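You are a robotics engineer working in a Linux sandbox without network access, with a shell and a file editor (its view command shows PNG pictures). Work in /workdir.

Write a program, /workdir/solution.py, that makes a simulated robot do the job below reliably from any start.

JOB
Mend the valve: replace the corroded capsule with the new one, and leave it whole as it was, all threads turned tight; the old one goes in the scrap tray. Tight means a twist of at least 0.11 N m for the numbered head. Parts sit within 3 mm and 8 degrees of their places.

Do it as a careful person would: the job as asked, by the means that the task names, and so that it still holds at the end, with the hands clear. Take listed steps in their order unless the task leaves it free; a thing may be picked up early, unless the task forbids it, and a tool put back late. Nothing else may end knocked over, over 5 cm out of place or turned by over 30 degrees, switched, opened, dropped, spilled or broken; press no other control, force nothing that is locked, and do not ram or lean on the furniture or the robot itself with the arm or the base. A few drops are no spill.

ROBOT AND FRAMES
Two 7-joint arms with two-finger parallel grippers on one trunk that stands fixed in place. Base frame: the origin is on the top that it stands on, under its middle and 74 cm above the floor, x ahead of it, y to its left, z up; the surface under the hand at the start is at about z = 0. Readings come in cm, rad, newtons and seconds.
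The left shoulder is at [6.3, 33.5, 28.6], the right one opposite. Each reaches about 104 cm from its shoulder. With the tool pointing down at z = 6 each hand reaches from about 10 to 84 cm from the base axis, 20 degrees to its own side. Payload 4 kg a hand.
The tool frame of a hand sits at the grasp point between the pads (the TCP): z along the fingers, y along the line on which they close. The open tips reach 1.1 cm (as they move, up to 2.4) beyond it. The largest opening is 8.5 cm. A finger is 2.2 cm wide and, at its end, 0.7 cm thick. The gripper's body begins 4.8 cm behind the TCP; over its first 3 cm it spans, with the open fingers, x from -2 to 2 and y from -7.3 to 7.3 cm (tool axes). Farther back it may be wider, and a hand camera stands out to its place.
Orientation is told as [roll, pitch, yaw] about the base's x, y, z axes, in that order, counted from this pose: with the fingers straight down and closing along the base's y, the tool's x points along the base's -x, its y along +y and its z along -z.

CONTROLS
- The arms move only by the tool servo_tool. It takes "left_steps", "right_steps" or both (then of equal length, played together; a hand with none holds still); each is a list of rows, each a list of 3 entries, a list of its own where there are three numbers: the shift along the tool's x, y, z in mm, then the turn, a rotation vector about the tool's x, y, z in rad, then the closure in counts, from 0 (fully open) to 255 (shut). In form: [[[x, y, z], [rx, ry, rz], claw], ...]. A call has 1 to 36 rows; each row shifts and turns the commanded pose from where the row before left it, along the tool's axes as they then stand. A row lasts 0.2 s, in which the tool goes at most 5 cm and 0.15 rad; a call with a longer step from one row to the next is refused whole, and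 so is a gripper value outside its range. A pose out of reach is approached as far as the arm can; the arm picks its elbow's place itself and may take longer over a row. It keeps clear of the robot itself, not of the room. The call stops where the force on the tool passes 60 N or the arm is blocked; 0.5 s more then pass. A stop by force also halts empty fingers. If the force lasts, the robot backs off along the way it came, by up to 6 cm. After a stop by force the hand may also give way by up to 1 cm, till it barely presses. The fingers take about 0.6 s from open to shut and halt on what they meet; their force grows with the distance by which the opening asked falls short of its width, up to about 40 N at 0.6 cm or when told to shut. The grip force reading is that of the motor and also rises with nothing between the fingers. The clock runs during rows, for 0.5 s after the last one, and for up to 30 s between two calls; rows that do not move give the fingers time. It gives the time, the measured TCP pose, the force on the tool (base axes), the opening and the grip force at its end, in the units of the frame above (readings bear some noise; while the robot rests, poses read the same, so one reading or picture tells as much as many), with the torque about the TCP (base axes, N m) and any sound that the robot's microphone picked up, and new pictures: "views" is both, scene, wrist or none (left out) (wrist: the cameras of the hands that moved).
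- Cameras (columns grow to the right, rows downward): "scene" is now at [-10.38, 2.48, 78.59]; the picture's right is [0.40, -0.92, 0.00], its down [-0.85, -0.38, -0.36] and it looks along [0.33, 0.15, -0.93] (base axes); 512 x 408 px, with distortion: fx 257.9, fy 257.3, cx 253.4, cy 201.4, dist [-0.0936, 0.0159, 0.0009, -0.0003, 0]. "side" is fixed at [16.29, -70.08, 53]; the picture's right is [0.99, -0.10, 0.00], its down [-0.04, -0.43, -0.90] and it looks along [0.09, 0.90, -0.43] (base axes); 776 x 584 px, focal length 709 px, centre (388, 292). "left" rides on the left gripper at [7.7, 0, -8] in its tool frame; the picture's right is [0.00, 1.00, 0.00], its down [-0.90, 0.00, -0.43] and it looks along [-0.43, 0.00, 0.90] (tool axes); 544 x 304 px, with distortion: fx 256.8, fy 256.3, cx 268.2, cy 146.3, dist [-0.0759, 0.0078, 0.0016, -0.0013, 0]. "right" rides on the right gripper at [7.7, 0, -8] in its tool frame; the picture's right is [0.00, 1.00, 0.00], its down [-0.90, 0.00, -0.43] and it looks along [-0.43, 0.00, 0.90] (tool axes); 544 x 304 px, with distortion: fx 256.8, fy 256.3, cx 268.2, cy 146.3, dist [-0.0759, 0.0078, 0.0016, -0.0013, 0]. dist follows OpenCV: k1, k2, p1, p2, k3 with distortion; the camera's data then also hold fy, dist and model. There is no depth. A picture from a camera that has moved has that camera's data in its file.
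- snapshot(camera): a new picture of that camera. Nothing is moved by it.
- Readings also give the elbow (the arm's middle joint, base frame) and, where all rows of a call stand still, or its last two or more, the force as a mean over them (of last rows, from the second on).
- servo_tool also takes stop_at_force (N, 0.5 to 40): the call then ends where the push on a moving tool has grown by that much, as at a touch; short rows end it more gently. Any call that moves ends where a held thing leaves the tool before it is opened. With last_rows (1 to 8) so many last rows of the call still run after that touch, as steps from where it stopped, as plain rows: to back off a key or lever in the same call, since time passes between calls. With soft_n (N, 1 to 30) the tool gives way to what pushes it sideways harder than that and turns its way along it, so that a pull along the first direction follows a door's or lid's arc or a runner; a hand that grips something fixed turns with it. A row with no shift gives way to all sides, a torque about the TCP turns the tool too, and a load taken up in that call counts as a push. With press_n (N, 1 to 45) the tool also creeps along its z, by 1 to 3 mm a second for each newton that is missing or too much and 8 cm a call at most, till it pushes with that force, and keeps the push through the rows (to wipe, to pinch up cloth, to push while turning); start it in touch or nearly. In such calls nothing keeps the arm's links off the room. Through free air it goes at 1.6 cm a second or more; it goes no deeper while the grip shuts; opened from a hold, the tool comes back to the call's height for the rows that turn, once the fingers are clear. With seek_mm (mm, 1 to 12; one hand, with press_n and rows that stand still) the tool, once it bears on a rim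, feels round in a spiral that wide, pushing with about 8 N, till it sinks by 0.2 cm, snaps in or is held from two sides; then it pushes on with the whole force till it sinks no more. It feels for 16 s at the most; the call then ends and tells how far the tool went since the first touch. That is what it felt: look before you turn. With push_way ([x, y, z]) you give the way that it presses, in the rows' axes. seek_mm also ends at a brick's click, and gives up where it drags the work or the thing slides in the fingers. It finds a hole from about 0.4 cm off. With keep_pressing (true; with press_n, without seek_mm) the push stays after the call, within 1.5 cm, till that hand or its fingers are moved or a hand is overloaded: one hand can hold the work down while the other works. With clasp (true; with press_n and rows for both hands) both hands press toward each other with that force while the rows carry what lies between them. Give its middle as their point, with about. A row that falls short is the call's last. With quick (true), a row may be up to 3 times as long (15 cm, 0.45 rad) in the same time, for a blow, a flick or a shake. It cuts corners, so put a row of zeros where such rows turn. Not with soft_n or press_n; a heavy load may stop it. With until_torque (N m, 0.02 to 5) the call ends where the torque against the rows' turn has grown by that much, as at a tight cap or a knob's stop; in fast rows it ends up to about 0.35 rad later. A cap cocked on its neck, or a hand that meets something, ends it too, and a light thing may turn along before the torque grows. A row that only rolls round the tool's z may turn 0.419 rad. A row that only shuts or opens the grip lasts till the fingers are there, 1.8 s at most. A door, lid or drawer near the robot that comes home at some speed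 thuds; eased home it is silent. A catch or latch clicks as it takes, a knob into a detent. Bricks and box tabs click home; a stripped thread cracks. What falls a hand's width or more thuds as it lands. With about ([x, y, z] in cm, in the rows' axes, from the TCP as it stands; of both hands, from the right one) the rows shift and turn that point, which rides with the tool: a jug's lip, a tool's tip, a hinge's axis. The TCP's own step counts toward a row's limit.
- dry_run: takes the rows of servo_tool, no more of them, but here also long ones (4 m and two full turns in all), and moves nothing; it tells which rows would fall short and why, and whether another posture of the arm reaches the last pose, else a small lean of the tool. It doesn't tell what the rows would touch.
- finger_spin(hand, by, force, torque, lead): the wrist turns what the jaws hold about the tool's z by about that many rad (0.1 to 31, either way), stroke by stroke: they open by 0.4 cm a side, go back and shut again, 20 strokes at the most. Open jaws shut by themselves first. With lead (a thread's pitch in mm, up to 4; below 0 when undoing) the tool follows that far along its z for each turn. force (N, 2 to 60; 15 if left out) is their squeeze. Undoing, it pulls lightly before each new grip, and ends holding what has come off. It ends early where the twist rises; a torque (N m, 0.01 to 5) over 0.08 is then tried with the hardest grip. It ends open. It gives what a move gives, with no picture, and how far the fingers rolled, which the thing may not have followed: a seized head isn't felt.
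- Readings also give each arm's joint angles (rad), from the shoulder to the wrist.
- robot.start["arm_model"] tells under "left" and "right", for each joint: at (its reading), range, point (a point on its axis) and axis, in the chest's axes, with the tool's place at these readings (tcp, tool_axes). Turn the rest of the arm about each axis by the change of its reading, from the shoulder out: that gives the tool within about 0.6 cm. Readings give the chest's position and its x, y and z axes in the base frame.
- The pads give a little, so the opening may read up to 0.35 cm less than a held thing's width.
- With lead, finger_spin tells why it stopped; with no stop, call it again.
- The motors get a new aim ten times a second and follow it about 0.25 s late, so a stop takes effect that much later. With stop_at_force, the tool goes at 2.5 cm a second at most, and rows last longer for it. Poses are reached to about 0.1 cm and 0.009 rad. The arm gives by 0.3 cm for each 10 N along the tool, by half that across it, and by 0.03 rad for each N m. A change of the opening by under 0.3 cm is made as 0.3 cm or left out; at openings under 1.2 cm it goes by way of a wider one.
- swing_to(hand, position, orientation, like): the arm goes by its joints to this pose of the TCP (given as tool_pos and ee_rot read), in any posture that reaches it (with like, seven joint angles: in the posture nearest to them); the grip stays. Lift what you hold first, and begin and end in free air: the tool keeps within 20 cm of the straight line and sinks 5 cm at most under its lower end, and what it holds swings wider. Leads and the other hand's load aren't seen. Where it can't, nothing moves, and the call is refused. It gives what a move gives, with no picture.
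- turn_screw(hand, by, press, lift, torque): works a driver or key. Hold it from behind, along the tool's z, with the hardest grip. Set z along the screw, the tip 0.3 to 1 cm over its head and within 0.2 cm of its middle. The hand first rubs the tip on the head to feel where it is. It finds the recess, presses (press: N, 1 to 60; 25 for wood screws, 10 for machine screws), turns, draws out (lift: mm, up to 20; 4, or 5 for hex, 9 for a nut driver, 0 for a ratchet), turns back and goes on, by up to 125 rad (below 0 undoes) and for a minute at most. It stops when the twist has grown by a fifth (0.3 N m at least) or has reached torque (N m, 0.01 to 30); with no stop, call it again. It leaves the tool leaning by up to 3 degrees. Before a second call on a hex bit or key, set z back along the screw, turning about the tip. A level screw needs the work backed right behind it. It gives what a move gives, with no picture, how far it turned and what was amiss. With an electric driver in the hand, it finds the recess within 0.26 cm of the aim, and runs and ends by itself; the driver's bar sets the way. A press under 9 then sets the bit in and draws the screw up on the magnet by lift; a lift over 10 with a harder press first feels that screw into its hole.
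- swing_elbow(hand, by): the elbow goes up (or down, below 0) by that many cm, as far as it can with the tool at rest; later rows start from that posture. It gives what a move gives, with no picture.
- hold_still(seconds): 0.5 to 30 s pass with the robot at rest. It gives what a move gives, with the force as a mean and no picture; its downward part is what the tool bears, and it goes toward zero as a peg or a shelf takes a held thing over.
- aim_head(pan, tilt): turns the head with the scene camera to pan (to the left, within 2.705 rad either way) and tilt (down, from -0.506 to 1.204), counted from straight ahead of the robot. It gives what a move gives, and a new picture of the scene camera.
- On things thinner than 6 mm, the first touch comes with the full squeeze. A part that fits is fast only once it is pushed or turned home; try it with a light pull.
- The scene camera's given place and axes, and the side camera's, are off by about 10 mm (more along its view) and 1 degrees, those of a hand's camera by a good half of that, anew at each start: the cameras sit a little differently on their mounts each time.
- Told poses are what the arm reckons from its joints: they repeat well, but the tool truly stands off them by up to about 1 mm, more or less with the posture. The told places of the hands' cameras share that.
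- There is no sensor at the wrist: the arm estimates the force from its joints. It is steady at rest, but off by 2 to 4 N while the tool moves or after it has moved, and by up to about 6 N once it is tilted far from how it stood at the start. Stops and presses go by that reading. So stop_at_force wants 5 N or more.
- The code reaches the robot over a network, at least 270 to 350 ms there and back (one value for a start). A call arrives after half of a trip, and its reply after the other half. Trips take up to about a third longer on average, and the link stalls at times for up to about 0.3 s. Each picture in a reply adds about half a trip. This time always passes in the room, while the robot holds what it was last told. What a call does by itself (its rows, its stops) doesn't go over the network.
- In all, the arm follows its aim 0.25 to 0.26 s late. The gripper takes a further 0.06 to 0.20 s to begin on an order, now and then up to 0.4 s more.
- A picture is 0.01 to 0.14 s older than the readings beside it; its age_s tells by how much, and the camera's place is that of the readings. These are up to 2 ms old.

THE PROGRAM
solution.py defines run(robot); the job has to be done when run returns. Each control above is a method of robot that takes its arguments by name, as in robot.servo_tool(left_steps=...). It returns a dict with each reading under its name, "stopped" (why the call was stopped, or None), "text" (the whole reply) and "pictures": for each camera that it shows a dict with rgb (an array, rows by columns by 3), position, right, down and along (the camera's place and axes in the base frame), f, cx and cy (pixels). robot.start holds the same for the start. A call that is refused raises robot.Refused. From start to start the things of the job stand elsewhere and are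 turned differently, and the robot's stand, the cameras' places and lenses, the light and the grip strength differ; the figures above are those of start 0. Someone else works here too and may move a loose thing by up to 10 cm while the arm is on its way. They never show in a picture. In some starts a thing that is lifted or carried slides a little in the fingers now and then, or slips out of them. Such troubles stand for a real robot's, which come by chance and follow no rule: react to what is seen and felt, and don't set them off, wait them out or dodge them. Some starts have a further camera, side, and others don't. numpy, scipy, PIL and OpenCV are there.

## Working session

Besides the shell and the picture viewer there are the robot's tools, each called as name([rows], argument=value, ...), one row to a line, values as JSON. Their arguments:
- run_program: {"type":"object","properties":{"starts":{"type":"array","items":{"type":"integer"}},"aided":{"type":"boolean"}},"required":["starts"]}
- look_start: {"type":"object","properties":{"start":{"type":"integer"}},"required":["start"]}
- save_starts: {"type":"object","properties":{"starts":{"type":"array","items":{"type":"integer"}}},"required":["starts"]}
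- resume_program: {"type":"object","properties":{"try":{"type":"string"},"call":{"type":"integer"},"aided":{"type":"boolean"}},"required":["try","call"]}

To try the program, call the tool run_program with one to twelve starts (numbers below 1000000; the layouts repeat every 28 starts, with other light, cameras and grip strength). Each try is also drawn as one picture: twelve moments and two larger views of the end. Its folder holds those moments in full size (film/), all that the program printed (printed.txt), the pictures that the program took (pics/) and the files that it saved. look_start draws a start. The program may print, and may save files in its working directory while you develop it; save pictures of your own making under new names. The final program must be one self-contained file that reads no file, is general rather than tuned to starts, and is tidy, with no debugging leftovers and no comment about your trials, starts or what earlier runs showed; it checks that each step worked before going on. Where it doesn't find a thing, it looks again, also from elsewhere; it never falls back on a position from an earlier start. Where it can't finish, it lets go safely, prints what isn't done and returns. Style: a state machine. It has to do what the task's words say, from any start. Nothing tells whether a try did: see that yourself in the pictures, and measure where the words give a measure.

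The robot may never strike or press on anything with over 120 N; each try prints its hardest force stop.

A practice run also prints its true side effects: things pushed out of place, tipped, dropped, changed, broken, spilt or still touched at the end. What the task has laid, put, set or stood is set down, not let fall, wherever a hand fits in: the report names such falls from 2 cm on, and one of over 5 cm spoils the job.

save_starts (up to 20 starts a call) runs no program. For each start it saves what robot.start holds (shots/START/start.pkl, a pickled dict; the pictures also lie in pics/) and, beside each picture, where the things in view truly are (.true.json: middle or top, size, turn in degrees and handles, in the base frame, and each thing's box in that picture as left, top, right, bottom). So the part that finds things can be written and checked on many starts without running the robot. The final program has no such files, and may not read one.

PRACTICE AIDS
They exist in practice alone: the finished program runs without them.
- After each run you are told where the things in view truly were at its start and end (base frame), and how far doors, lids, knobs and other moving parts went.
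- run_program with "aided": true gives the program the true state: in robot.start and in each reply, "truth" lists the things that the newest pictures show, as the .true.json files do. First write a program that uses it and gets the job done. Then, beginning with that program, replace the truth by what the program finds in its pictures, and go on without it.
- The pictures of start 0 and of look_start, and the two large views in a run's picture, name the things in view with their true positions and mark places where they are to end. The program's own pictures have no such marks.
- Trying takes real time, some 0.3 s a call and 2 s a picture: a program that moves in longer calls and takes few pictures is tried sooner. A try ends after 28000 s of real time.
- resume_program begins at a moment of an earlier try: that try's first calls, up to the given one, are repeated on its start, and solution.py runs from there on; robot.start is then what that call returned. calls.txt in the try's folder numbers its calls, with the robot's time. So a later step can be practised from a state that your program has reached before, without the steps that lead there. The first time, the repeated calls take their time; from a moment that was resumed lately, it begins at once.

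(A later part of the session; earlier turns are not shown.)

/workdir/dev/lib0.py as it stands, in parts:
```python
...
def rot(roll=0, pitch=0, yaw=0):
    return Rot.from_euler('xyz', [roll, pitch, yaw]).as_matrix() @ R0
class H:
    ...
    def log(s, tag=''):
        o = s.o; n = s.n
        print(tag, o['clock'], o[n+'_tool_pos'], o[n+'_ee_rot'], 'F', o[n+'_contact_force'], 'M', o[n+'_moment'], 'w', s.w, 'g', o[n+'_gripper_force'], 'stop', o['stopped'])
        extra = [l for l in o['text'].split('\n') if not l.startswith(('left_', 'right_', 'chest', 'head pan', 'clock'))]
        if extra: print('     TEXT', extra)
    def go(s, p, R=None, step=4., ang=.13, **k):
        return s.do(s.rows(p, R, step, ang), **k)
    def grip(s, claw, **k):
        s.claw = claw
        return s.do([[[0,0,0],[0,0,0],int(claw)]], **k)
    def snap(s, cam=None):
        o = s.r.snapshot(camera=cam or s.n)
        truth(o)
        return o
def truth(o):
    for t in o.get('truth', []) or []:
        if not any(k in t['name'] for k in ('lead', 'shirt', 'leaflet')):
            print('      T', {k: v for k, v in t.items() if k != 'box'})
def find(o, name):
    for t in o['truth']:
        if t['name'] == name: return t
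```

View /workdir/v/a.png

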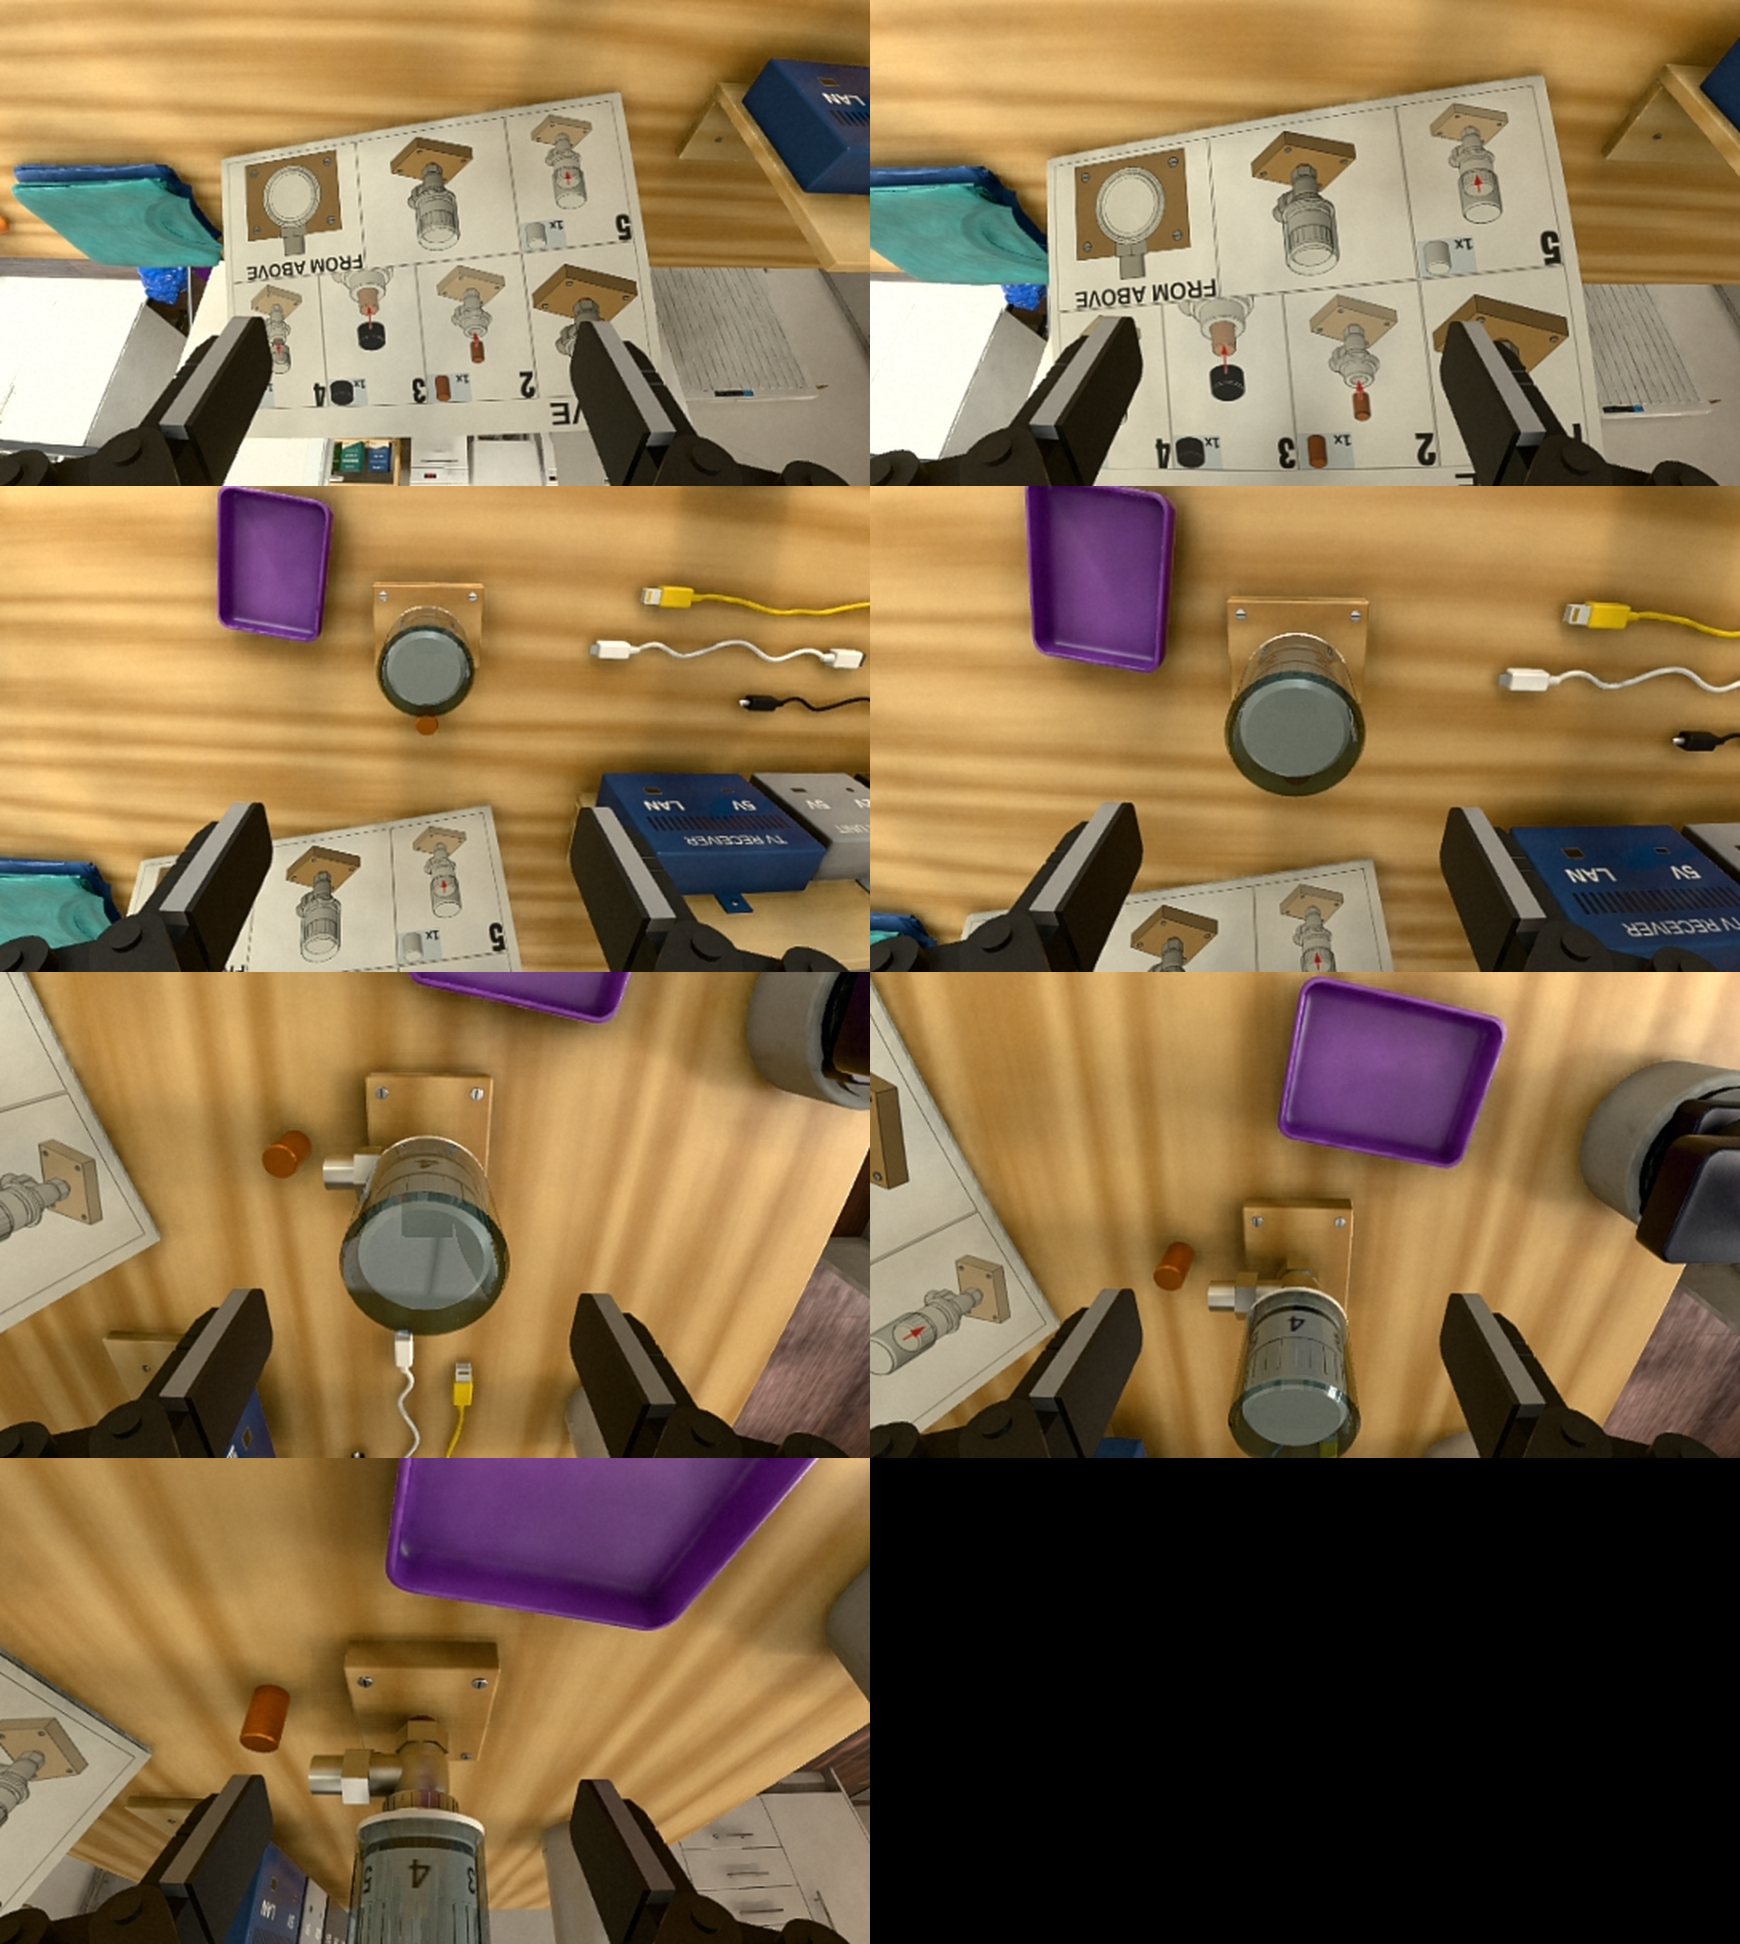

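```bash
cd /workdir; sed -i "s/'head pan', 'clock'))/'head pan', 'clock', 'right joints', 'left joints'))/" dev/lib0.py; cat > dev/e2.py <<'EOF'
def cl(w): return int(round(255*(1-w/8.5)))
def run(robot):
    h = H(robot, 'right')
    v = np.array(find(robot.start, 'numbered head')['centre'])
    R = rot(0,0,0)
    h.go([v[0], v[1], 28], R)
    h.go([v[0], v[1], 17], R)
    h.go([v[0], v[1], 12.5], R, step=1)
    h.grip(cl(5.2), views='wrist')
    h.go([v[0], v[1], 13.5], R, step=.2, stop_at_force=30, views='wrist'); truth(h.o)
    h.go([v[0], v[1], 22], R, step=1, stop_at_force=30, views='wrist'); truth(h.o)
    h.snap('side')
    h.go([33, -8, 22], R)
    h.go([33, -8, 6], R)
    h.go([33, -8, 4], R, step=.2, stop_at_force=6, views='wrist'); truth(h.o)
    h.grip(0)
    h.go([33, -8, 22], R)
    h.go([v[0], v[1], 22], R, views='wrist'); truth(h.o)
    h.go([v[0], v[1], 12], R, step=1, views='wrist')
    h.snap('side')
    h.o = robot.finger_spin(hand='right', by=-3, force=20, lead=-1.5); h.log()
    h.snap('side')
EOF
cat dev/lib0.py dev/e2.py > solution.py
```

```text
(no output)
```

run_program(starts=[0], aided=true)

```text
start 0: the program ran to its end; ended at 55 s after 17 calls; force stops 0; side effects: none; picture: runs/004_start0/film.png
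truly, at the start (base frame, cm): capsule middle [31.3, 9.0, 1.6], turned -56.0 degrees; numbered head middle [23.0, 9.0, 10.9], turned -90.0 degrees; tamper guard middle [23.0, 9.0, 10.8], turned -90.0 degrees; scrap top [18.2, -3.4, 0.4], turned -100.0 degrees; leaflet middle [56.0, -2.5, 13.3], turned -77.0 degrees; black lead plug middle [29.6, 41.4, 0.7], turned 180.0 degrees; white lead middle [24.6, 37.0, 0.3]; white lead plug middle [24.8, 48.5, 0.7], turned 0.0 degrees; white lead plug middle [24.8, 25.6, 0.7], turned -180.0 degrees; scrap tray middle [18.2, -3.4, 1.1], turned -100.0 degrees; grey lead plug middle [24.8, 57.3, 0.7], turned 180.0 degrees; yellow lead plug middle [20.0, 29.7, 0.7], turned 180.0 degrees
truly, at the end (base frame, cm): capsule middle [31.3, 9.0, 1.6], turned -56.0 degrees; numbered head middle [23.0, 9.0, 11.1], turned 82.0 degrees; tamper guard middle [33.0, -7.9, 3.0], turned -85.0 degrees; scrap top [18.2, -3.4, 0.4], turned -100.0 degrees; scrap tray middle [18.2, -3.4, 1.1], turned -100.0 degrees; white lead plug middle [24.8, 25.6, 0.7], turned -180.0 degrees; yellow lead plug middle [20.0, 29.7, 0.7], turned 180.0 degrees; white lead middle [24.6, 37.0, 0.3]; leaflet middle [56.0, -2.5, 13.3], turned -77.0 degrees; black lead plug middle [29.6, 41.4, 0.7], turned 180.0 degrees; white lead plug middle [24.8, 48.5, 0.7], turned 0.0 degrees
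 5.09] [0.002, -0.003, 0.0] F [0.1, 0.2, 0.3] M [0.03, 0.07, 0.05] w 8.47 g 0.2 stop None
 26.1 [32.98, -8.07, 21.99] [0.0, -0.002, -0.002] F [-1.0, 1.1, 0.0] M [-0.02, -0.11, -0.05] w 8.47 g 0.1 stop None
 28.7 [23.03, 8.98, 22.11] [0.004, 0.004, 0.0] F [0.5, 0.0, 1.1] M [0.26, 0.15, -0.08] w 8.47 g 0.0 stop None
      T {'name': 'capsule', 'centre': [31.3, 9.0, 1.6], 'size': [2.0, 2.0, 3.2], 'yaw': -56.0, 'tilt': 0, 'foot_top_z': [0.0, 3.2]}
      T {'name': 'numbered head', 'centre': [23.0, 9.0, 10.9], 'size': [4.7, 4.7, 4.2], 'yaw': -90.0, 'tilt': 0, 'foot_top_z': [8.8, 13.0]}
      T {'name': 'tamper guard', 'centre': [33.0, -7.9, 3.0], 'size': [5.6, 5.6, 6.0], 'yaw': -85.0, 'tilt': 0, 'foot_top_z': [0.0, 6.0]}
      T {'name': 'scrap', 'top': [18.2, -3.4, 0.4], 'size': [7.9, 10.4], 'yaw': -100.0}
      T {'name': 'scrap tray', 'centre': [18.2, -3.4, 1.1], 'size': [8.5, 11.0, 2.2], 'yaw': -100.0, 'tilt': 0, 'foot_top_z': [0.0, 2.2]}
 32.6 [22.96, 9.05, 12.05] [-0.005, -0.002, 0.0] F [0.7, 1.1, 0.8] M [-0.05, 0.11, -0.01] w 8.47 g 0.1 stop None
      T {'name': 'capsule', 'centre': [31.3, 9.0, 1.6], 'size': [2.0, 2.0, 3.2], 'yaw': -56.0, 'tilt': 0, 'foot_top_z': [0.0, 3.2]}
      T {'name': 'numbered head', 'centre': [23.0, 9.0, 10.9], 'size': [4.7, 4.7, 4.2], 'yaw': -90.0, 'tilt': 0, 'foot_top_z': [8.8, 13.0]}
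      T {'name': 'tamper guard', 'centre': [33.0, -7.9, 3.0], 'size': [5.6, 5.6, 6.0], 'yaw': -85.0, 'tilt': 0, 'foot_top_z': [0.0, 6.0]}
      T {'name': 'scrap', 'top': [18.2, -3.4, 0.4], 'size': [7.9, 10.4], 'yaw': -100.0}
      T {'name': 'scrap tray', 'centre': [18.2, -3.4, 1.1], 'size': [8.5, 11.0, 2.2], 'yaw': -100.0, 'tilt': 0, 'foot_top_z': [0.0, 2.2]}
 53.9 [22.98, 8.99, 12.17] [-0.009, 0.002, 0.911] F [0.4, 0.7, 0.1] M [0.06, 0.13, -0.07] w 6.95 g 0.1 stop None
     TEXT ['fingers rolled: -3.002', 'strokes: 3']
      T {'name': 'capsule', 'centre': [31.3, 9.0, 1.6], 'size': [2.0, 2.0, 3.2], 'yaw': -56.0, 'tilt': 0, 'foot_top_z': [0.0, 3.2]}
      T {'name': 'numbered head', 'centre': [23.0, 9.0, 11.1], 'size': [4.7, 4.7, 4.2], 'yaw': 82.0, 'tilt': 0, 'foot_top_z': [9.0, 13.2]}
      T {'name': 'tamper guard', 'centre': [33.0, -7.9, 3.0], 'size': [5.6, 5.6, 6.0], 'yaw': -85.0, 'tilt': 0, 'foot_top_z': [0.0, 6.0]}
      T {'name': 'scrap', 'top': [18.2, -3.4, 0.4], 'size': [7.9, 10.4], 'yaw': -100.0}
      T {'name': 'scrap tray', 'centre': [18.2, -3.4, 1.1], 'size': [8.5, 11.0, 2.2], 'yaw': -100.0, 'tilt': 0, 'foot_top_z': [0.0, 2.2]}
```

```bash
cd /workdir; grep -v "  T {" runs/004_start0/printed.txt | head -12; cat runs/004_start0/calls.txt | cut -c1-100; ls runs/004_start0/pics/*.png; python3 - <<'EOF'
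import re
s=open('dev/lib0.py').read()
s=s.replace("""            print('      T', {k: v for k, v in t.items() if k != 'box'})""","""            key = (t.get('centre', t.get('top')), t.get('yaw'), t.get('tilt'))
            if SEEN.get(t['name']) != key:
                SEEN[t['name']] = key
                print('      T', t['name'], *key, t.get('size'), t.get('foot_top_z'))""").replace("def truth(o):","SEEN = {}\ndef truth(o):")
s+="def cl(w): return int(round(255*(1-w/8.5)))\n"
open('dev/lib0.py','w').write(s)
EOF
```

```text
 3.1 [23.03, 9.01, 28.05] [0.0, 0.0, 0.0] F [-0.4, 1.2, -1.1] M [-0.07, 0.08, -0.03] w 8.51 g 0.0 stop None
 4.7 [23.01, 8.97, 16.94] [-0.002, 0.0, 0.0] F [0.2, 1.5, -2.0] M [-0.06, 0.18, 0.12] w 8.51 g 0.1 stop None
 6.7 [23.01, 9.06, 12.46] [0.0, 0.0, 0.0] F [0.0, 1.3, -0.8] M [-0.04, 0.16, 0.03] w 8.51 g 0.0 stop None
 8.1 [23.04, 9.02, 12.59] [-0.002, 0.0, 0.0] F [-0.2, -1.1, 2.1] M [-0.04, 0.14, -0.04] w 5.59 g 18.4 stop None
 10.2 [23.04, 9.01, 12.59] [-0.002, 0.0, 0.0] F [2.3, 2.7, -19.8] M [0.08, 0.03, -0.02] w 5.59 g 17.7 stop None
 15.7 [22.99, 9.04, 22.81] [0.005, -0.002, 0.0] F [0.8, -1.6, -1.3] M [0.37, 0.21, -0.12] w 5.59 g 18.6 stop None
     TEXT ['heard: pop']
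 18.4 [32.87, -7.99, 21.94] [-0.003, 0.002, 0.002] F [0.8, 1.3, -0.5] M [-0.01, 0.3, -0.12] w 5.55 g 18.3 stop None
 20.1 [33.07, -7.98, 6.0] [0.0, -0.002, 0.0] F [0.0, 0.5, -0.9] M [0.11, 0.07, 0.15] w 5.55 g 18.3 stop None
 22.6 [33.07, -7.94, 5.09] [0.0, -0.003, 0.0] F [0.0, 0.3, 0.2] M [0.02, 0.09, 0.04] w 5.55 g 17.7 stop stopped in row 8 (right hand): the force on the tool changed by as much as was asked; the commanded pose now lies on the row's line, as far along as the tool got
     TEXT ["stopped in row 8 (right hand): the force on the tool changed by as much as was asked; the commanded pose now lies on the row's line, as far along as the tool got"]
 24.2 [33.09, -7.94, 5.09] [0.002, -0.003, 0.0] F [0.1, 0.2, 0.3] M [0.03, 0.07, 0.05] w 8.47 g 0.2 stop None
1 3.1 s servo_tool
2 4.7 s servo_tool
3 6.7 s servo_tool
4 8.1 s servo_tool
5 10.2 s servo_tool
6 15.7 s servo_tool
7 16.2 s snapshot
8 18.4 s servo_tool
9 20.1 s servo_tool
10 22.6 s servo_tool
11 24.2 s servo_tool
12 26.1 s servo_tool
13 28.7 s servo_tool
14 32.6 s servo_tool
15 33.2 s snapshot
16 53.9 s finger_spin
17 54.3 s snapshot
runs/004_start0/pics/000_left.png
runs/004_start0/pics/000_right.png
runs/004_start0/pics/000_scene.png
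runs/004_start0/pics/000_side.png
runs/004_start0/pics/005_right.png
runs/004_start0/pics/006_right.png
runs/004_start0/pics/007_right.png
runs/004_start0/pics/009_side.png
runs/004_start0/pics/012_right.png
runs/004_start0/pics/016_right.png
runs/004_start0/pics/018_right.png
runs/004_start0/pics/019_side.png
runs/004_start0/pics/022_side.png
```

```bash
cd /workdir; cat > dev/e3.py <<'EOF'
def run(robot):
    h = H(robot, 'right'); h.claw = cl(6.9)
    h.log()
    h.o = robot.finger_spin(hand='right', by=-20, force=20, lead=-4); h.log()
    h.snap('side')
    h.snap()
    if h.w < 5:
        h.claw = cl(4.3)
        p = h.p
        h.go(p+[0,0,8], step=1, views='wrist', stop_at_force=10); truth(h.o)
        h.snap('side')
        h.go([23,-2,20], rot(0,0,0))
        h.go([33,0,20], rot(0,0,0))
        h.go([33,0,5])
        h.go([33,0,2], step=.2, stop_at_force=6)
        h.grip(cl(6.5))
        h.go([33,0,20])
        h.grip(0)
        h.go([23,9,20], views='wrist'); truth(h.o)
        h.go([23,9,15], views='wrist'); truth(h.o)
        h.go([19,9,13], views='wrist'); truth(h.o)
        h.snap('side')
EOF
cat dev/lib0.py dev/e3.py > solution.py
```

```text
(no output)
```

resume_program(try="runs/004_start0", call=16, aided=true)

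```text
start 0: the program ran to its end; ended at 128 s after 3 calls; force stops 0; side effects: none; picture: runs/005_start0/film.png
truly, at the start (base frame, cm): capsule middle [31.3, 9.0, 1.6], turned -56.0 degrees; numbered head middle [23.0, 9.0, 10.9], turned -90.0 degrees; tamper guard middle [23.0, 9.0, 10.8], turned -90.0 degrees; scrap top [18.2, -3.4, 0.4], turned -100.0 degrees; leaflet middle [56.0, -2.5, 13.3], turned -77.0 degrees; black lead plug middle [29.6, 41.4, 0.7], turned 180.0 degrees; white lead middle [24.6, 37.0, 0.3]; white lead plug middle [24.8, 48.5, 0.7], turned 0.0 degrees; white lead plug middle [24.8, 25.6, 0.7], turned -180.0 degrees; scrap tray middle [18.2, -3.4, 1.1], turned -100.0 degrees; grey lead plug middle [24.8, 57.3, 0.7], turned 180.0 degrees; yellow lead plug middle [20.0, 29.7, 0.7], turned 180.0 degrees
truly, at the end (base frame, cm): capsule middle [31.3, 9.0, 1.6], turned -56.0 degrees; numbered head middle [23.0, 9.0, 11.7], turned 131.0 degrees; tamper guard middle [33.0, -7.9, 3.0], turned -85.0 degrees; scrap top [18.2, -3.4, 0.4], turned -100.0 degrees; scrap tray middle [18.2, -3.4, 1.1], turned -100.0 degrees; white lead plug middle [24.8, 25.6, 0.7], turned -180.0 degrees; yellow lead plug middle [20.0, 29.7, 0.7], turned 180.0 degrees; white lead middle [24.6, 37.0, 0.3]; leaflet middle [56.0, -2.5, 13.3], turned -77.0 degrees; black lead plug middle [29.6, 41.4, 0.7], turned 180.0 degrees; white lead plug middle [24.8, 48.5, 0.7], turned 0.0 degrees
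 53.9 [22.97, 9.02, 12.17] [-0.009, 0.002, 0.911] F [0.4, 0.7, 0.1] M [0.06, 0.13, -0.07] w 6.95 g 0.0 stop None
     TEXT ['fingers rolled: -3.002', 'strokes: 3']
 127.1 [22.98, 9.03, 12.96] [0.004, -0.002, 1.782] F [-1.3, 1.4, -0.2] M [-0.05, -0.07, -0.09] w 6.95 g 0.1 stop None
     TEXT ['fingers rolled: -13.439', 'strokes: 5']
      T capsule [31.3, 9.0, 1.6] -56.0 0 [2.0, 2.0, 3.2] [0.0, 3.2]
      T numbered head [23.0, 9.0, 11.7] 131.0 0 [4.7, 4.7, 4.2] [9.6, 13.8]
      T tamper guard [33.0, -7.9, 3.0] -85.0 0 [5.6, 5.6, 6.0] [0.0, 6.0]
      T scrap [18.2, -3.4, 0.4] -100.0 None [7.9, 10.4] None
      T scrap tray [18.2, -3.4, 1.1] -100.0 0 [8.5, 11.0, 2.2] [0.0, 2.2]
```

```bash
cd /workdir; sed -i 's/lead=-4/lead=-3/' dev/e3.py; cat dev/lib0.py dev/e3.py > solution.py; tail -4 runs/005_start0/calls.txt
```

```text
16 53.9 s finger_spin
17 127.1 s finger_spin
18 127.5 s snapshot
19 128.0 s snapshot
```

resume_program(try="runs/005_start0", call=17, aided=true)

```text
start 0: the program ran to its end; ended at 174 s after 16 calls; force stops 0; side effects: none; picture: runs/006_start0/film.png
truly, at the start (base frame, cm): capsule middle [31.3, 9.0, 1.6], turned -56.0 degrees; numbered head middle [23.0, 9.0, 10.9], turned -90.0 degrees; tamper guard middle [23.0, 9.0, 10.8], turned -90.0 degrees; scrap top [18.2, -3.4, 0.4], turned -100.0 degrees; leaflet middle [56.0, -2.5, 13.3], turned -77.0 degrees; black lead plug middle [29.6, 41.4, 0.7], turned 180.0 degrees; white lead middle [24.6, 37.0, 0.3]; white lead plug middle [24.8, 48.5, 0.7], turned 0.0 degrees; white lead plug middle [24.8, 25.6, 0.7], turned -180.0 degrees; scrap tray middle [18.2, -3.4, 1.1], turned -100.0 degrees; grey lead plug middle [24.8, 57.3, 0.7], turned 180.0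 degrees; yellow lead plug middle [20.0, 29.7, 0.7], turned 180.0 degrees
truly, at the end (base frame, cm): capsule middle [31.3, 9.0, 1.6], turned -56.0 degrees; pressure cup middle [23.0, 9.0, 11.6], turned -90.0 degrees; numbered head middle [33.1, 0.0, 2.1], turned -155.0 degrees; tamper guard middle [33.0, -8.4, 3.0], turned -85.0 degrees; corroded capsule middle [23.0, 9.0, 10.4], turned -90.0 degrees; scrap top [18.2, -3.4, 0.4], turned -100.0 degrees; scrap tray middle [18.2, -3.4, 1.1], turned -100.0 degrees; white lead plug middle [24.8, 25.6, 0.7], turned -180.0 degrees; yellow lead plug middle [20.0, 29.7, 0.7], turned 180.0 degrees; white lead middle [24.6, 37.0, 0.3]; black lead plug middle [29.6, 41.4, 0.7], turned 180.0 degrees; leaflet middle [56.0, -2.5, 13.3], turned -77.0 degrees; white lead plug middle [24.8, 48.5, 0.7], turned 0.0 degrees; grey lead plug middle [24.8, 57.3, 0.7], turned 180.0 degrees
T ['fingers rolled: -3.142', 'strokes: 2', 'stopped: it has come off its thread and is still held']
      T capsule [31.3, 9.0, 1.6] -56.0 0 [2.0, 2.0, 3.2] [0.0, 3.2]
      T numbered head [23.0, 9.0, 12.3] -49.0 0 [4.7, 4.7, 4.2] [10.2, 14.4]
      T tamper guard [33.0, -7.9, 3.0] -85.0 0 [5.6, 5.6, 6.0] [0.0, 6.0]
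      T scrap [18.2, -3.4, 0.4] -100.0 None [7.9, 10.4] None
      T scrap tray [18.2, -3.4, 1.1] -100.0 0 [8.5, 11.0, 2.2] [0.0, 2.2]
 151.6 [23.05, 8.85, 21.59] [0.0, -0.002, 1.787] F [-1.2, 1.1, -0.2] M [-0.04, -0.06, -0.17] w 4.67 g 21.1 stop None
      T pressure cup [23.0, 9.0, 11.6] -90.0 0 [2.8, 2.8, 1.7] [10.7, 12.4]
      T numbered head [23.0, 8.9, 20.4] -49.0 0 [4.7, 4.7, 4.2] [18.3, 22.5]
      T numbered head [23.0, 8.9, 20.3] -49.0 0 [4.7, 4.7, 4.2] [18.2, 22.5]
      T corroded capsule [23.0, 9.0, 10.4] -90.0 0 [2.0, 2.0, 3.2] [8.8, 12.0]
 156.0 [23.0, -2.05, 20.07] [-0.002, 0.0, 0.002] F [-0.8, -0.3, -0.2] M [0.23, 0.02, -0.01] w 4.67 g 21.1 stop None
 158.2 [32.9, 0.08, 20.12] [-0.002, -0.002, 0.002] F [-0.4, 0.3, -1.2] M [0.15, 0.0, 0.06] w 4.67 g 20.9 stop None
 160.7 [33.11, -0.02, 4.95] [-0.002, 0.0, 0.002] F [0.7, 1.6, 0.2] M [-0.19, 0.1, 0.05] w 4.67 g 20.5 stop None
 163.7 [33.0, 0.01, 3.33] [-0.002, 0.0, 0.002] F [-0.9, 0.8, 0.6] M [0.02, -0.08, 0.06] w 4.67 g 20.0 stop stopped in row 11 (right hand): the force on the tool changed by as much as was asked; the commanded pose now lies on the row's line, as far along as the tool got
     TEXT ["stopped in row 11 (right hand): the force on the tool changed by as much as was asked; the commanded pose now lies on the row's line, as far along as the tool got"]
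 164.9 [33.01, 0.0, 3.32] [-0.002, 0.0, 0.002] F [-0.6, 0.9, 0.3] M [0.0, -0.05, 0.07] w 6.5 g 0.0 stop None
 166.9 [32.96, -0.09, 20.0] [-0.002, -0.002, 0.002] F [-0.3, 1.3, -0.9] M [-0.12, 0.09, -0.05] w 6.5 g 0.0 stop None
 168.4 [32.96, -0.1, 20.01] [-0.002, 0.0, 0.002] F [-0.2, 1.3, -0.8] M [-0.12, 0.09, -0.05] w 8.47 g 0.2 stop None
 170.0 [23.03, 9.06, 20.0] [-0.005, -0.002, 0.002] F [0.7, 0.6, -1.6] M [0.21, 0.06, 0.01] w 8.47 g 0.0 stop None
      T numbered head [33.1, 0.0, 2.1] -155.0 0 [4.7, 4.7, 4.2] [0.0, 4.2]
      T tamper guard [33.0, -8.4, 3.0] -85.0 0 [5.6, 5.6, 6.0] [0.0, 6.0]
 171.4 [23.02, 9.02, 15.0] [-0.003, 0.0, 0.003] F [0.4, 1.0, -0.1] M [-0.01, 0.2, 0.09] w 8.47 g 0.1 stop None
 172.8 [18.92, 9.01, 12.99] [-0.003, -0.002, 0.002] F [0.4, 1.5, 1.5] M [-0.01, 0.13, 0.08] w 8.47 g 0.1 stop None
```

```bash
cd /workdir; head -3 runs/006_start0/printed.txt; ls runs/006_start0/pics/*.png; python3 - <<'EOF'
from PIL import Image
import glob
r=sorted(glob.glob('runs/006_start0/pics/*right.png'))[-5:]
s=sorted(glob.glob('runs/006_start0/pics/*side.png'))
W=Image.new('RGB',(1632,912))
for k,f in enumerate(r): W.paste(Image.open(f),(544*(k%3),304*(k//3)))
W.paste(Image.open(s[-2]).crop((330,260,430,400)).resize((434,608),Image.LANCZOS),(1088,304))
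W.paste(Image.open(r[-2]).crop((190,110,360,260)).resize((344,304),Image.LANCZOS),(0,608))
W.paste(Image.open(r[-1]).crop((190,154,360,304)).resize((344,304),Image.LANCZOS),(400,608))
W.save('v/a.png')
EOF
```

```text
 127.1 [22.99, 9.05, 12.96] [0.003, -0.002, 1.782] F [-1.3, 1.4, -0.2] M [-0.05, -0.07, -0.09] w 6.95 g 0.0 stop None
     TEXT ['fingers rolled: -13.439', 'strokes: 5']
 146.5 [23.04, 8.88, 13.56] [0.0, -0.002, 1.787] F [0.1, -0.3, -1.3] M [0.23, 0.12, -0.09] w 4.67 g 40.2 stop it has come off its thread and is still held
runs/006_start0/pics/028_side.png
runs/006_start0/pics/029_right.png
runs/006_start0/pics/030_right.png
runs/006_start0/pics/031_side.png
runs/006_start0/pics/041_right.png
runs/006_start0/pics/042_right.png
runs/006_start0/pics/043_right.png
runs/006_start0/pics/044_side.png
```

View /workdir/v/a.png

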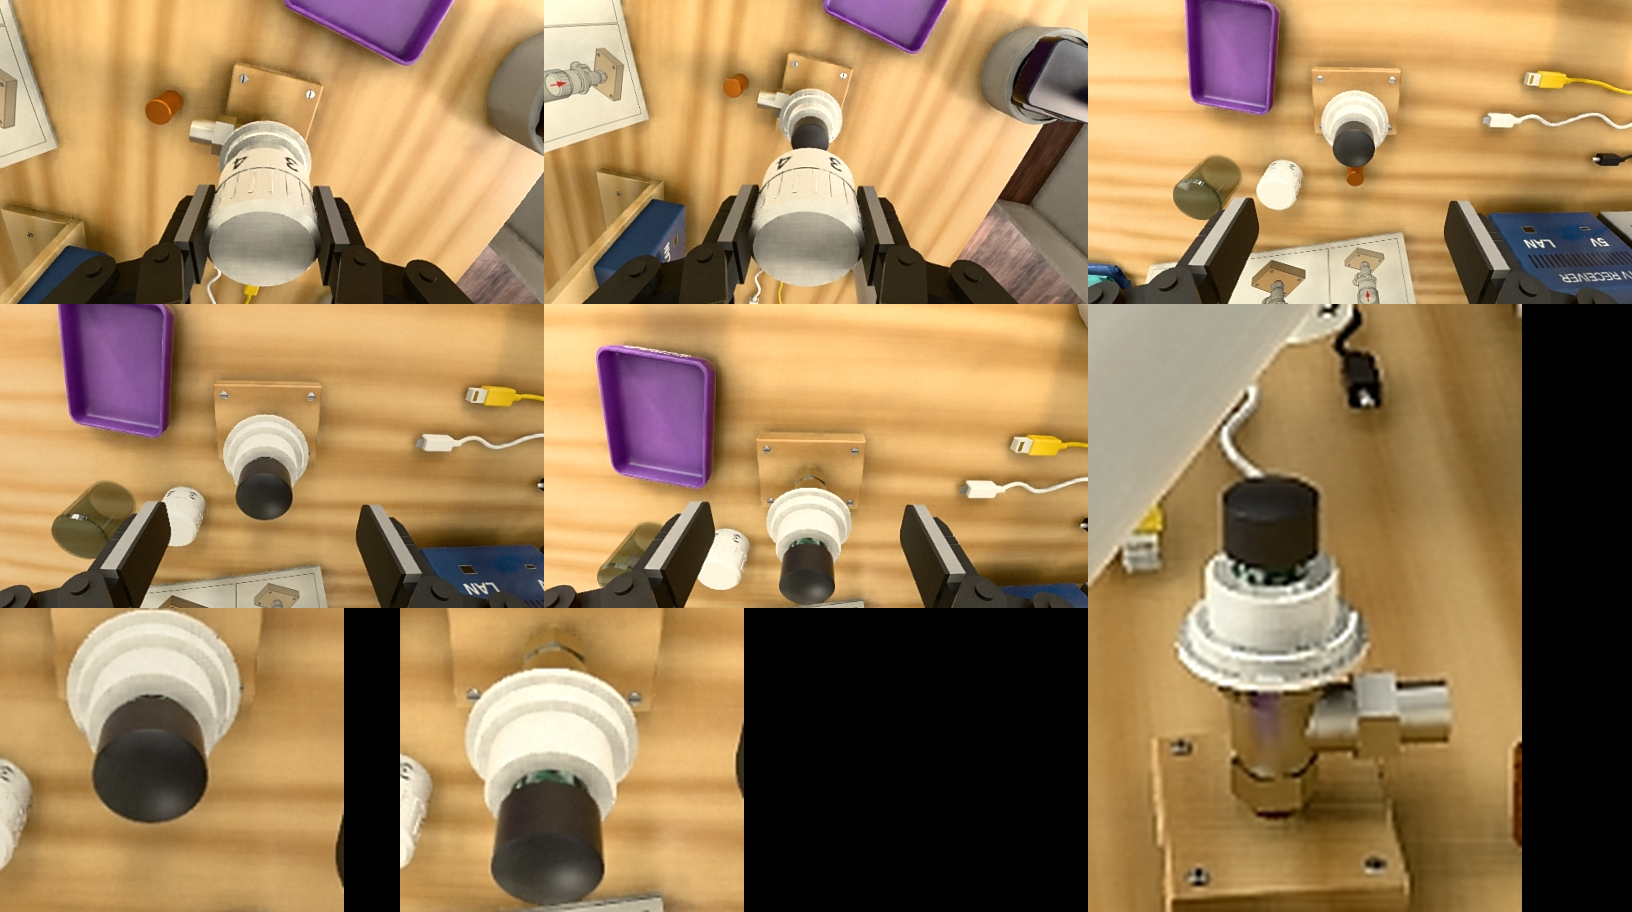

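```bash
cd /workdir; cat >> dev/lib0.py <<'EOF'
def fine(h, p, R=None, n=3):
    for _ in range(n):
        if np.linalg.norm(h.p-np.array(p)) < .025: break
        h.go(p, R)
def reach(w):
    s = .651-(8.5-w)/11.43
    return 1.1+5.715*(np.sqrt(1-s*s)-.759)
EOF
sed -i "s/        if extra: print('     TEXT', extra)/        extra = [l for l in extra if l != o['stopped']]\n        if extra: print('     TEXT', extra)/; s/'stop', o\['stopped'\])/'stop', (o['stopped'] or '')[:70])/" dev/lib0.py
cat > dev/e4.py <<'EOF'
def run(robot):
    h = H(robot, 'right')
    R = rot(0,0,0)
    h.go([23,9,17], R)
    h.grip(cl(4.2))
    h.go([23,9,13.4], R, step=1); fine(h, [23,9,13.4], R)
    h.grip(cl(2.5), views='wrist')
    h.go([23,9,17], R, step=.4, views='wrist'); truth(h.o)
    h.go([15,18,18], R)
    h.go([15,18,4], R)
    h.go([15,18,2], R, step=.2, stop_at_force=6)
    h.grip(cl(4.2))
    h.go([15,18,18], R)
    h.go([23,9,18], R, views='wrist'); truth(h.o)
    h.grip(cl(3.4))
    h.go([23,9,13.1], R, step=1); fine(h, [23,9,13.1], R)
    h.grip(cl(1.7), views='wrist')
    h.go([23,9,13.6], R, step=.1); h.go([23,9,17], R, step=.4, views='wrist'); truth(h.o)
    h.go([18.2,-3.4,17], R)
    h.go([18.2,-3.4,6], R)
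    h.go([18.2,-3.4,3], R, step=.2, stop_at_force=6)
    h.grip(cl(3.4))
    h.go([18.2,-3.4,18], R)
    h.grip(0)
    h.go([23,9,18], R, views='wrist'); truth(h.o)
    h.go([23,9,14], R, views='wrist')
    h.snap('side')
    h.go([30.7,9,15], rot(0,0.44,0), views='wrist')
EOF
cat dev/lib0.py dev/e4.py > solution.py; tail -3 runs/006_start0/calls.txt
```

```text
31 171.4 s servo_tool
32 172.8 s servo_tool
33 173.3 s snapshot
```

resume_program(try="runs/006_start0", call=31, aided=true)

```text
start 0: the program ran to its end; ended at 224 s after 30 calls; force stops 0; side effects: none; picture: runs/007_start0/film.png
truly, at the start (base frame, cm): capsule middle [31.3, 9.0, 1.6], turned -56.0 degrees; numbered head middle [23.0, 9.0, 10.9], turned -90.0 degrees; tamper guard middle [23.0, 9.0, 10.8], turned -90.0 degrees; scrap top [18.2, -3.4, 0.4], turned -100.0 degrees; leaflet middle [56.0, -2.5, 13.3], turned -77.0 degrees; black lead plug middle [29.6, 41.4, 0.7], turned 180.0 degrees; white lead middle [24.6, 37.0, 0.3]; white lead plug middle [24.8, 48.5, 0.7], turned 0.0 degrees; white lead plug middle [24.8, 25.6, 0.7], turned -180.0 degrees; scrap tray middle [18.2, -3.4, 1.1], turned -100.0 degrees; grey lead plug middle [24.8, 57.3, 0.7], turned 180.0 degrees; yellow lead plug middle [20.0, 29.7, 0.7], turned 180.0 degrees
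truly, at the end (base frame, cm): capsule middle [31.3, 9.0, 1.6], turned -56.0 degrees; pressure cup middle [15.0, 18.0, 0.9], turned -90.0 degrees; numbered head middle [33.1, 0.0, 2.1], turned -151.0 degrees; tamper guard middle [33.0, -8.3, 3.0], turned -85.0 degrees; corroded capsule middle [18.2, -3.3, 2.0], turned -90.0 degrees; scrap top [18.2, -3.4, 0.4], turned -100.0 degrees; white lead plug middle [24.8, 25.6, 0.7], turned -180.0 degrees; scrap tray middle [18.2, -3.4, 1.1], turned -100.0 degrees; yellow lead plug middle [20.0, 29.7, 0.7], turned 180.0 degrees; leaflet middle [56.0, -2.5, 13.3], turned -77.0 degrees; white lead middle [24.6, 37.0, 0.3]; black lead plug middle [29.6, 41.4, 0.7], turned 180.0 degrees; white lead plug middle [24.8, 48.5, 0.7], turned 0.0 degrees
, 0.0, 0.9] M [0.09, 0.11, 0.0] w 2.85 g 19.2 stop 
 191.9 [15.01, 18.05, 2.75] [-0.002, 0.004, 0.0] F [-0.6, 0.2, 0.0] M [-0.01, 0.07, 0.07] w 2.85 g 19.2 stop stopped in row 10 (right hand): the force on the tool changed by as mu
 193.1 [15.01, 18.05, 2.74] [-0.002, 0.004, 0.0] F [-0.5, 0.3, -0.8] M [0.0, 0.09, 0.07] w 4.29 g 0.1 stop 
 195.5 [15.01, 17.99, 17.91] [-0.002, 0.004, 0.0] F [0.7, -0.2, -0.1] M [0.09, 0.18, -0.01] w 4.26 g 0.1 stop 
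 197.2 [22.97, 8.88, 17.99] [0.003, -0.003, 0.002] F [-0.1, 1.1, 0.6] M [-0.04, 0.26, 0.0] w 4.29 g 0.1 stop 
      T pressure cup [15.0, 18.0, 0.9] -90.0 0 [2.8, 2.8, 1.7] [0.0, 1.7]
 199.4 [22.96, 8.93, 18.07] [0.002, -0.003, 0.0] F [-0.5, 1.4, 0.9] M [0.02, 0.17, -0.06] w 3.34 g 0.1 stop 
 201.2 [23.03, 9.0, 13.06] [0.0, -0.004, 0.002] F [0.4, 1.1, 0.2] M [-0.05, 0.13, 0.08] w 3.34 g 0.0 stop 
 202.3 [23.01, 9.02, 13.11] [-0.003, 0.005, 0.0] F [0.2, 1.1, 0.1] M [-0.09, 0.13, -0.05] w 3.34 g 0.0 stop 
 203.5 [23.02, 9.02, 13.14] [-0.003, 0.004, 0.0] F [0.4, 0.9, 0.3] M [-0.06, 0.15, -0.05] w 2.01 g 18.7 stop 
 205.6 [23.08, 9.02, 13.58] [0.0, -0.003, 0.0] F [0.4, 0.2, 0.2] M [0.13, 0.19, -0.2] w 2.01 g 18.7 stop 
 208.2 [23.01, 9.01, 17.08] [0.0, -0.003, 0.0] F [-0.2, 1.3, -0.7] M [-0.06, 0.06, -0.12] w 2.01 g 18.6 stop 
      T corroded capsule [23.0, 9.0, 14.3] -90.0 0 [2.0, 2.0, 3.2] [12.7, 15.9]
 210.2 [18.09, -3.44, 16.95] [0.003, 0.001, 0.0] F [-0.9, 1.0, -0.6] M [0.03, 0.01, -0.1] w 2.01 g 18.9 stop 
 211.6 [18.16, -3.35, 5.95] [0.003, 0.001, 0.0] F [-1.2, 0.2, -1.4] M [0.16, -0.08, 0.01] w 2.01 g 18.5 stop 
 214.0 [18.22, -3.36, 4.74] [0.003, 0.001, 0.0] F [-0.7, -0.8, 0.2] M [0.26, 0.02, 0.07] w 2.01 g 18.8 stop stopped in row 8 (right hand): the force on the tool changed by as muc
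 215.2 [18.22, -3.35, 4.73] [0.003, 0.001, 0.0] F [-0.6, -0.7, 0.0] M [0.25, 0.02, 0.08] w 3.38 g 0.1 stop 
 216.9 [18.19, -3.34, 17.99] [-0.003, 0.003, 0.0] F [-0.2, -0.1, 2.1] M [0.09, 0.05, -0.1] w 3.38 g 0.0 stop 
 218.3 [18.16, -3.35, 18.0] [-0.005, 0.003, 0.0] F [0.1, 0.2, 1.7] M [0.08, 0.13, -0.08] w 8.51 g 0.1 stop 
 220.0 [23.07, 9.04, 17.91] [-0.005, 0.002, 0.0] F [-0.6, 0.5, 1.1] M [0.04, -0.13, -0.13] w 8.51 g 0.1 stop 
      T corroded capsule [18.2, -3.3, 2.0] -90.0 0 [2.0, 2.0, 3.2] [0.4, 3.6]
 221.2 [23.0, 9.01, 14.09] [0.007, 0.002, -0.002] F [0.3, 0.0, -1.0] M [0.18, 0.19, 0.0] w 8.51 g 0.2 stop 
 223.6 [30.66, 8.94, 15.02] [0.002, 0.438, 0.002] F [-0.6, 1.0, -0.8] M [-0.04, -0.04, -0.11] w 8.51 g 0.2 stop
```

```bash
cd /workdir; head -9 runs/007_start0/printed.txt; python3 - <<'EOF'
from PIL import Image
import glob
r=sorted(glob.glob('runs/007_start0/pics/*right.png'))[-8:]
s=sorted(glob.glob('runs/007_start0/pics/*side.png'))
W=Image.new('RGB',(1632,912))
for k,f in enumerate(r): W.paste(Image.open(f),(544*(k%3),304*(k//3)))
W.paste(Image.open(s[-1]).crop((320,295,430,375)).resize((418,304),Image.LANCZOS),(1088,608))
W.save('v/a.png')
EOF
```

```text
 173.4 [23.04, 8.99, 16.93] [-0.002, 0.0, -0.007] F [-0.2, 1.2, 0.5] M [-0.03, 0.04, -0.18] w 8.51 g 0.1 stop 
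 175.4 [23.01, 8.99, 16.93] [-0.002, 0.0, -0.007] F [0.0, 0.9, 0.3] M [0.1, -0.03, -0.1] w 4.14 g 0.0 stop 
 177.8 [22.97, 8.99, 13.52] [0.005, 0.004, 0.004] F [-1.5, 1.4, 0.8] M [-0.08, -0.19, -0.1] w 4.14 g 0.1 stop 
 178.8 [23.08, 9.05, 13.41] [0.002, -0.009, -0.003] F [-0.1, 1.8, 0.3] M [-0.02, -0.02, 0.04] w 4.14 g 0.1 stop 
 179.9 [22.91, 8.99, 13.36] [-0.002, 0.002, 0.004] F [-0.1, 1.8, 0.5] M [-0.17, 0.13, 0.07] w 4.14 g 0.0 stop 
 180.9 [23.02, 9.05, 13.36] [-0.001, 0.002, -0.005] F [0.1, 1.3, 0.8] M [-0.12, 0.03, -0.01] w 4.14 g 0.0 stop 
 182.6 [23.03, 8.98, 13.47] [-0.001, 0.002, -0.005] F [-0.3, 1.0, 0.0] M [-0.06, 0.01, -0.07] w 2.85 g 19.0 stop 
 185.6 [23.11, 8.99, 16.96] [-0.002, 0.0, 0.003] F [0.4, -0.1, -0.6] M [0.13, 0.11, -0.17] w 2.85 g 19.4 stop 
      T capsule [31.3, 9.0, 1.6] -56.0 0 [2.0, 2.0, 3.2] [0.0, 3.2]
```

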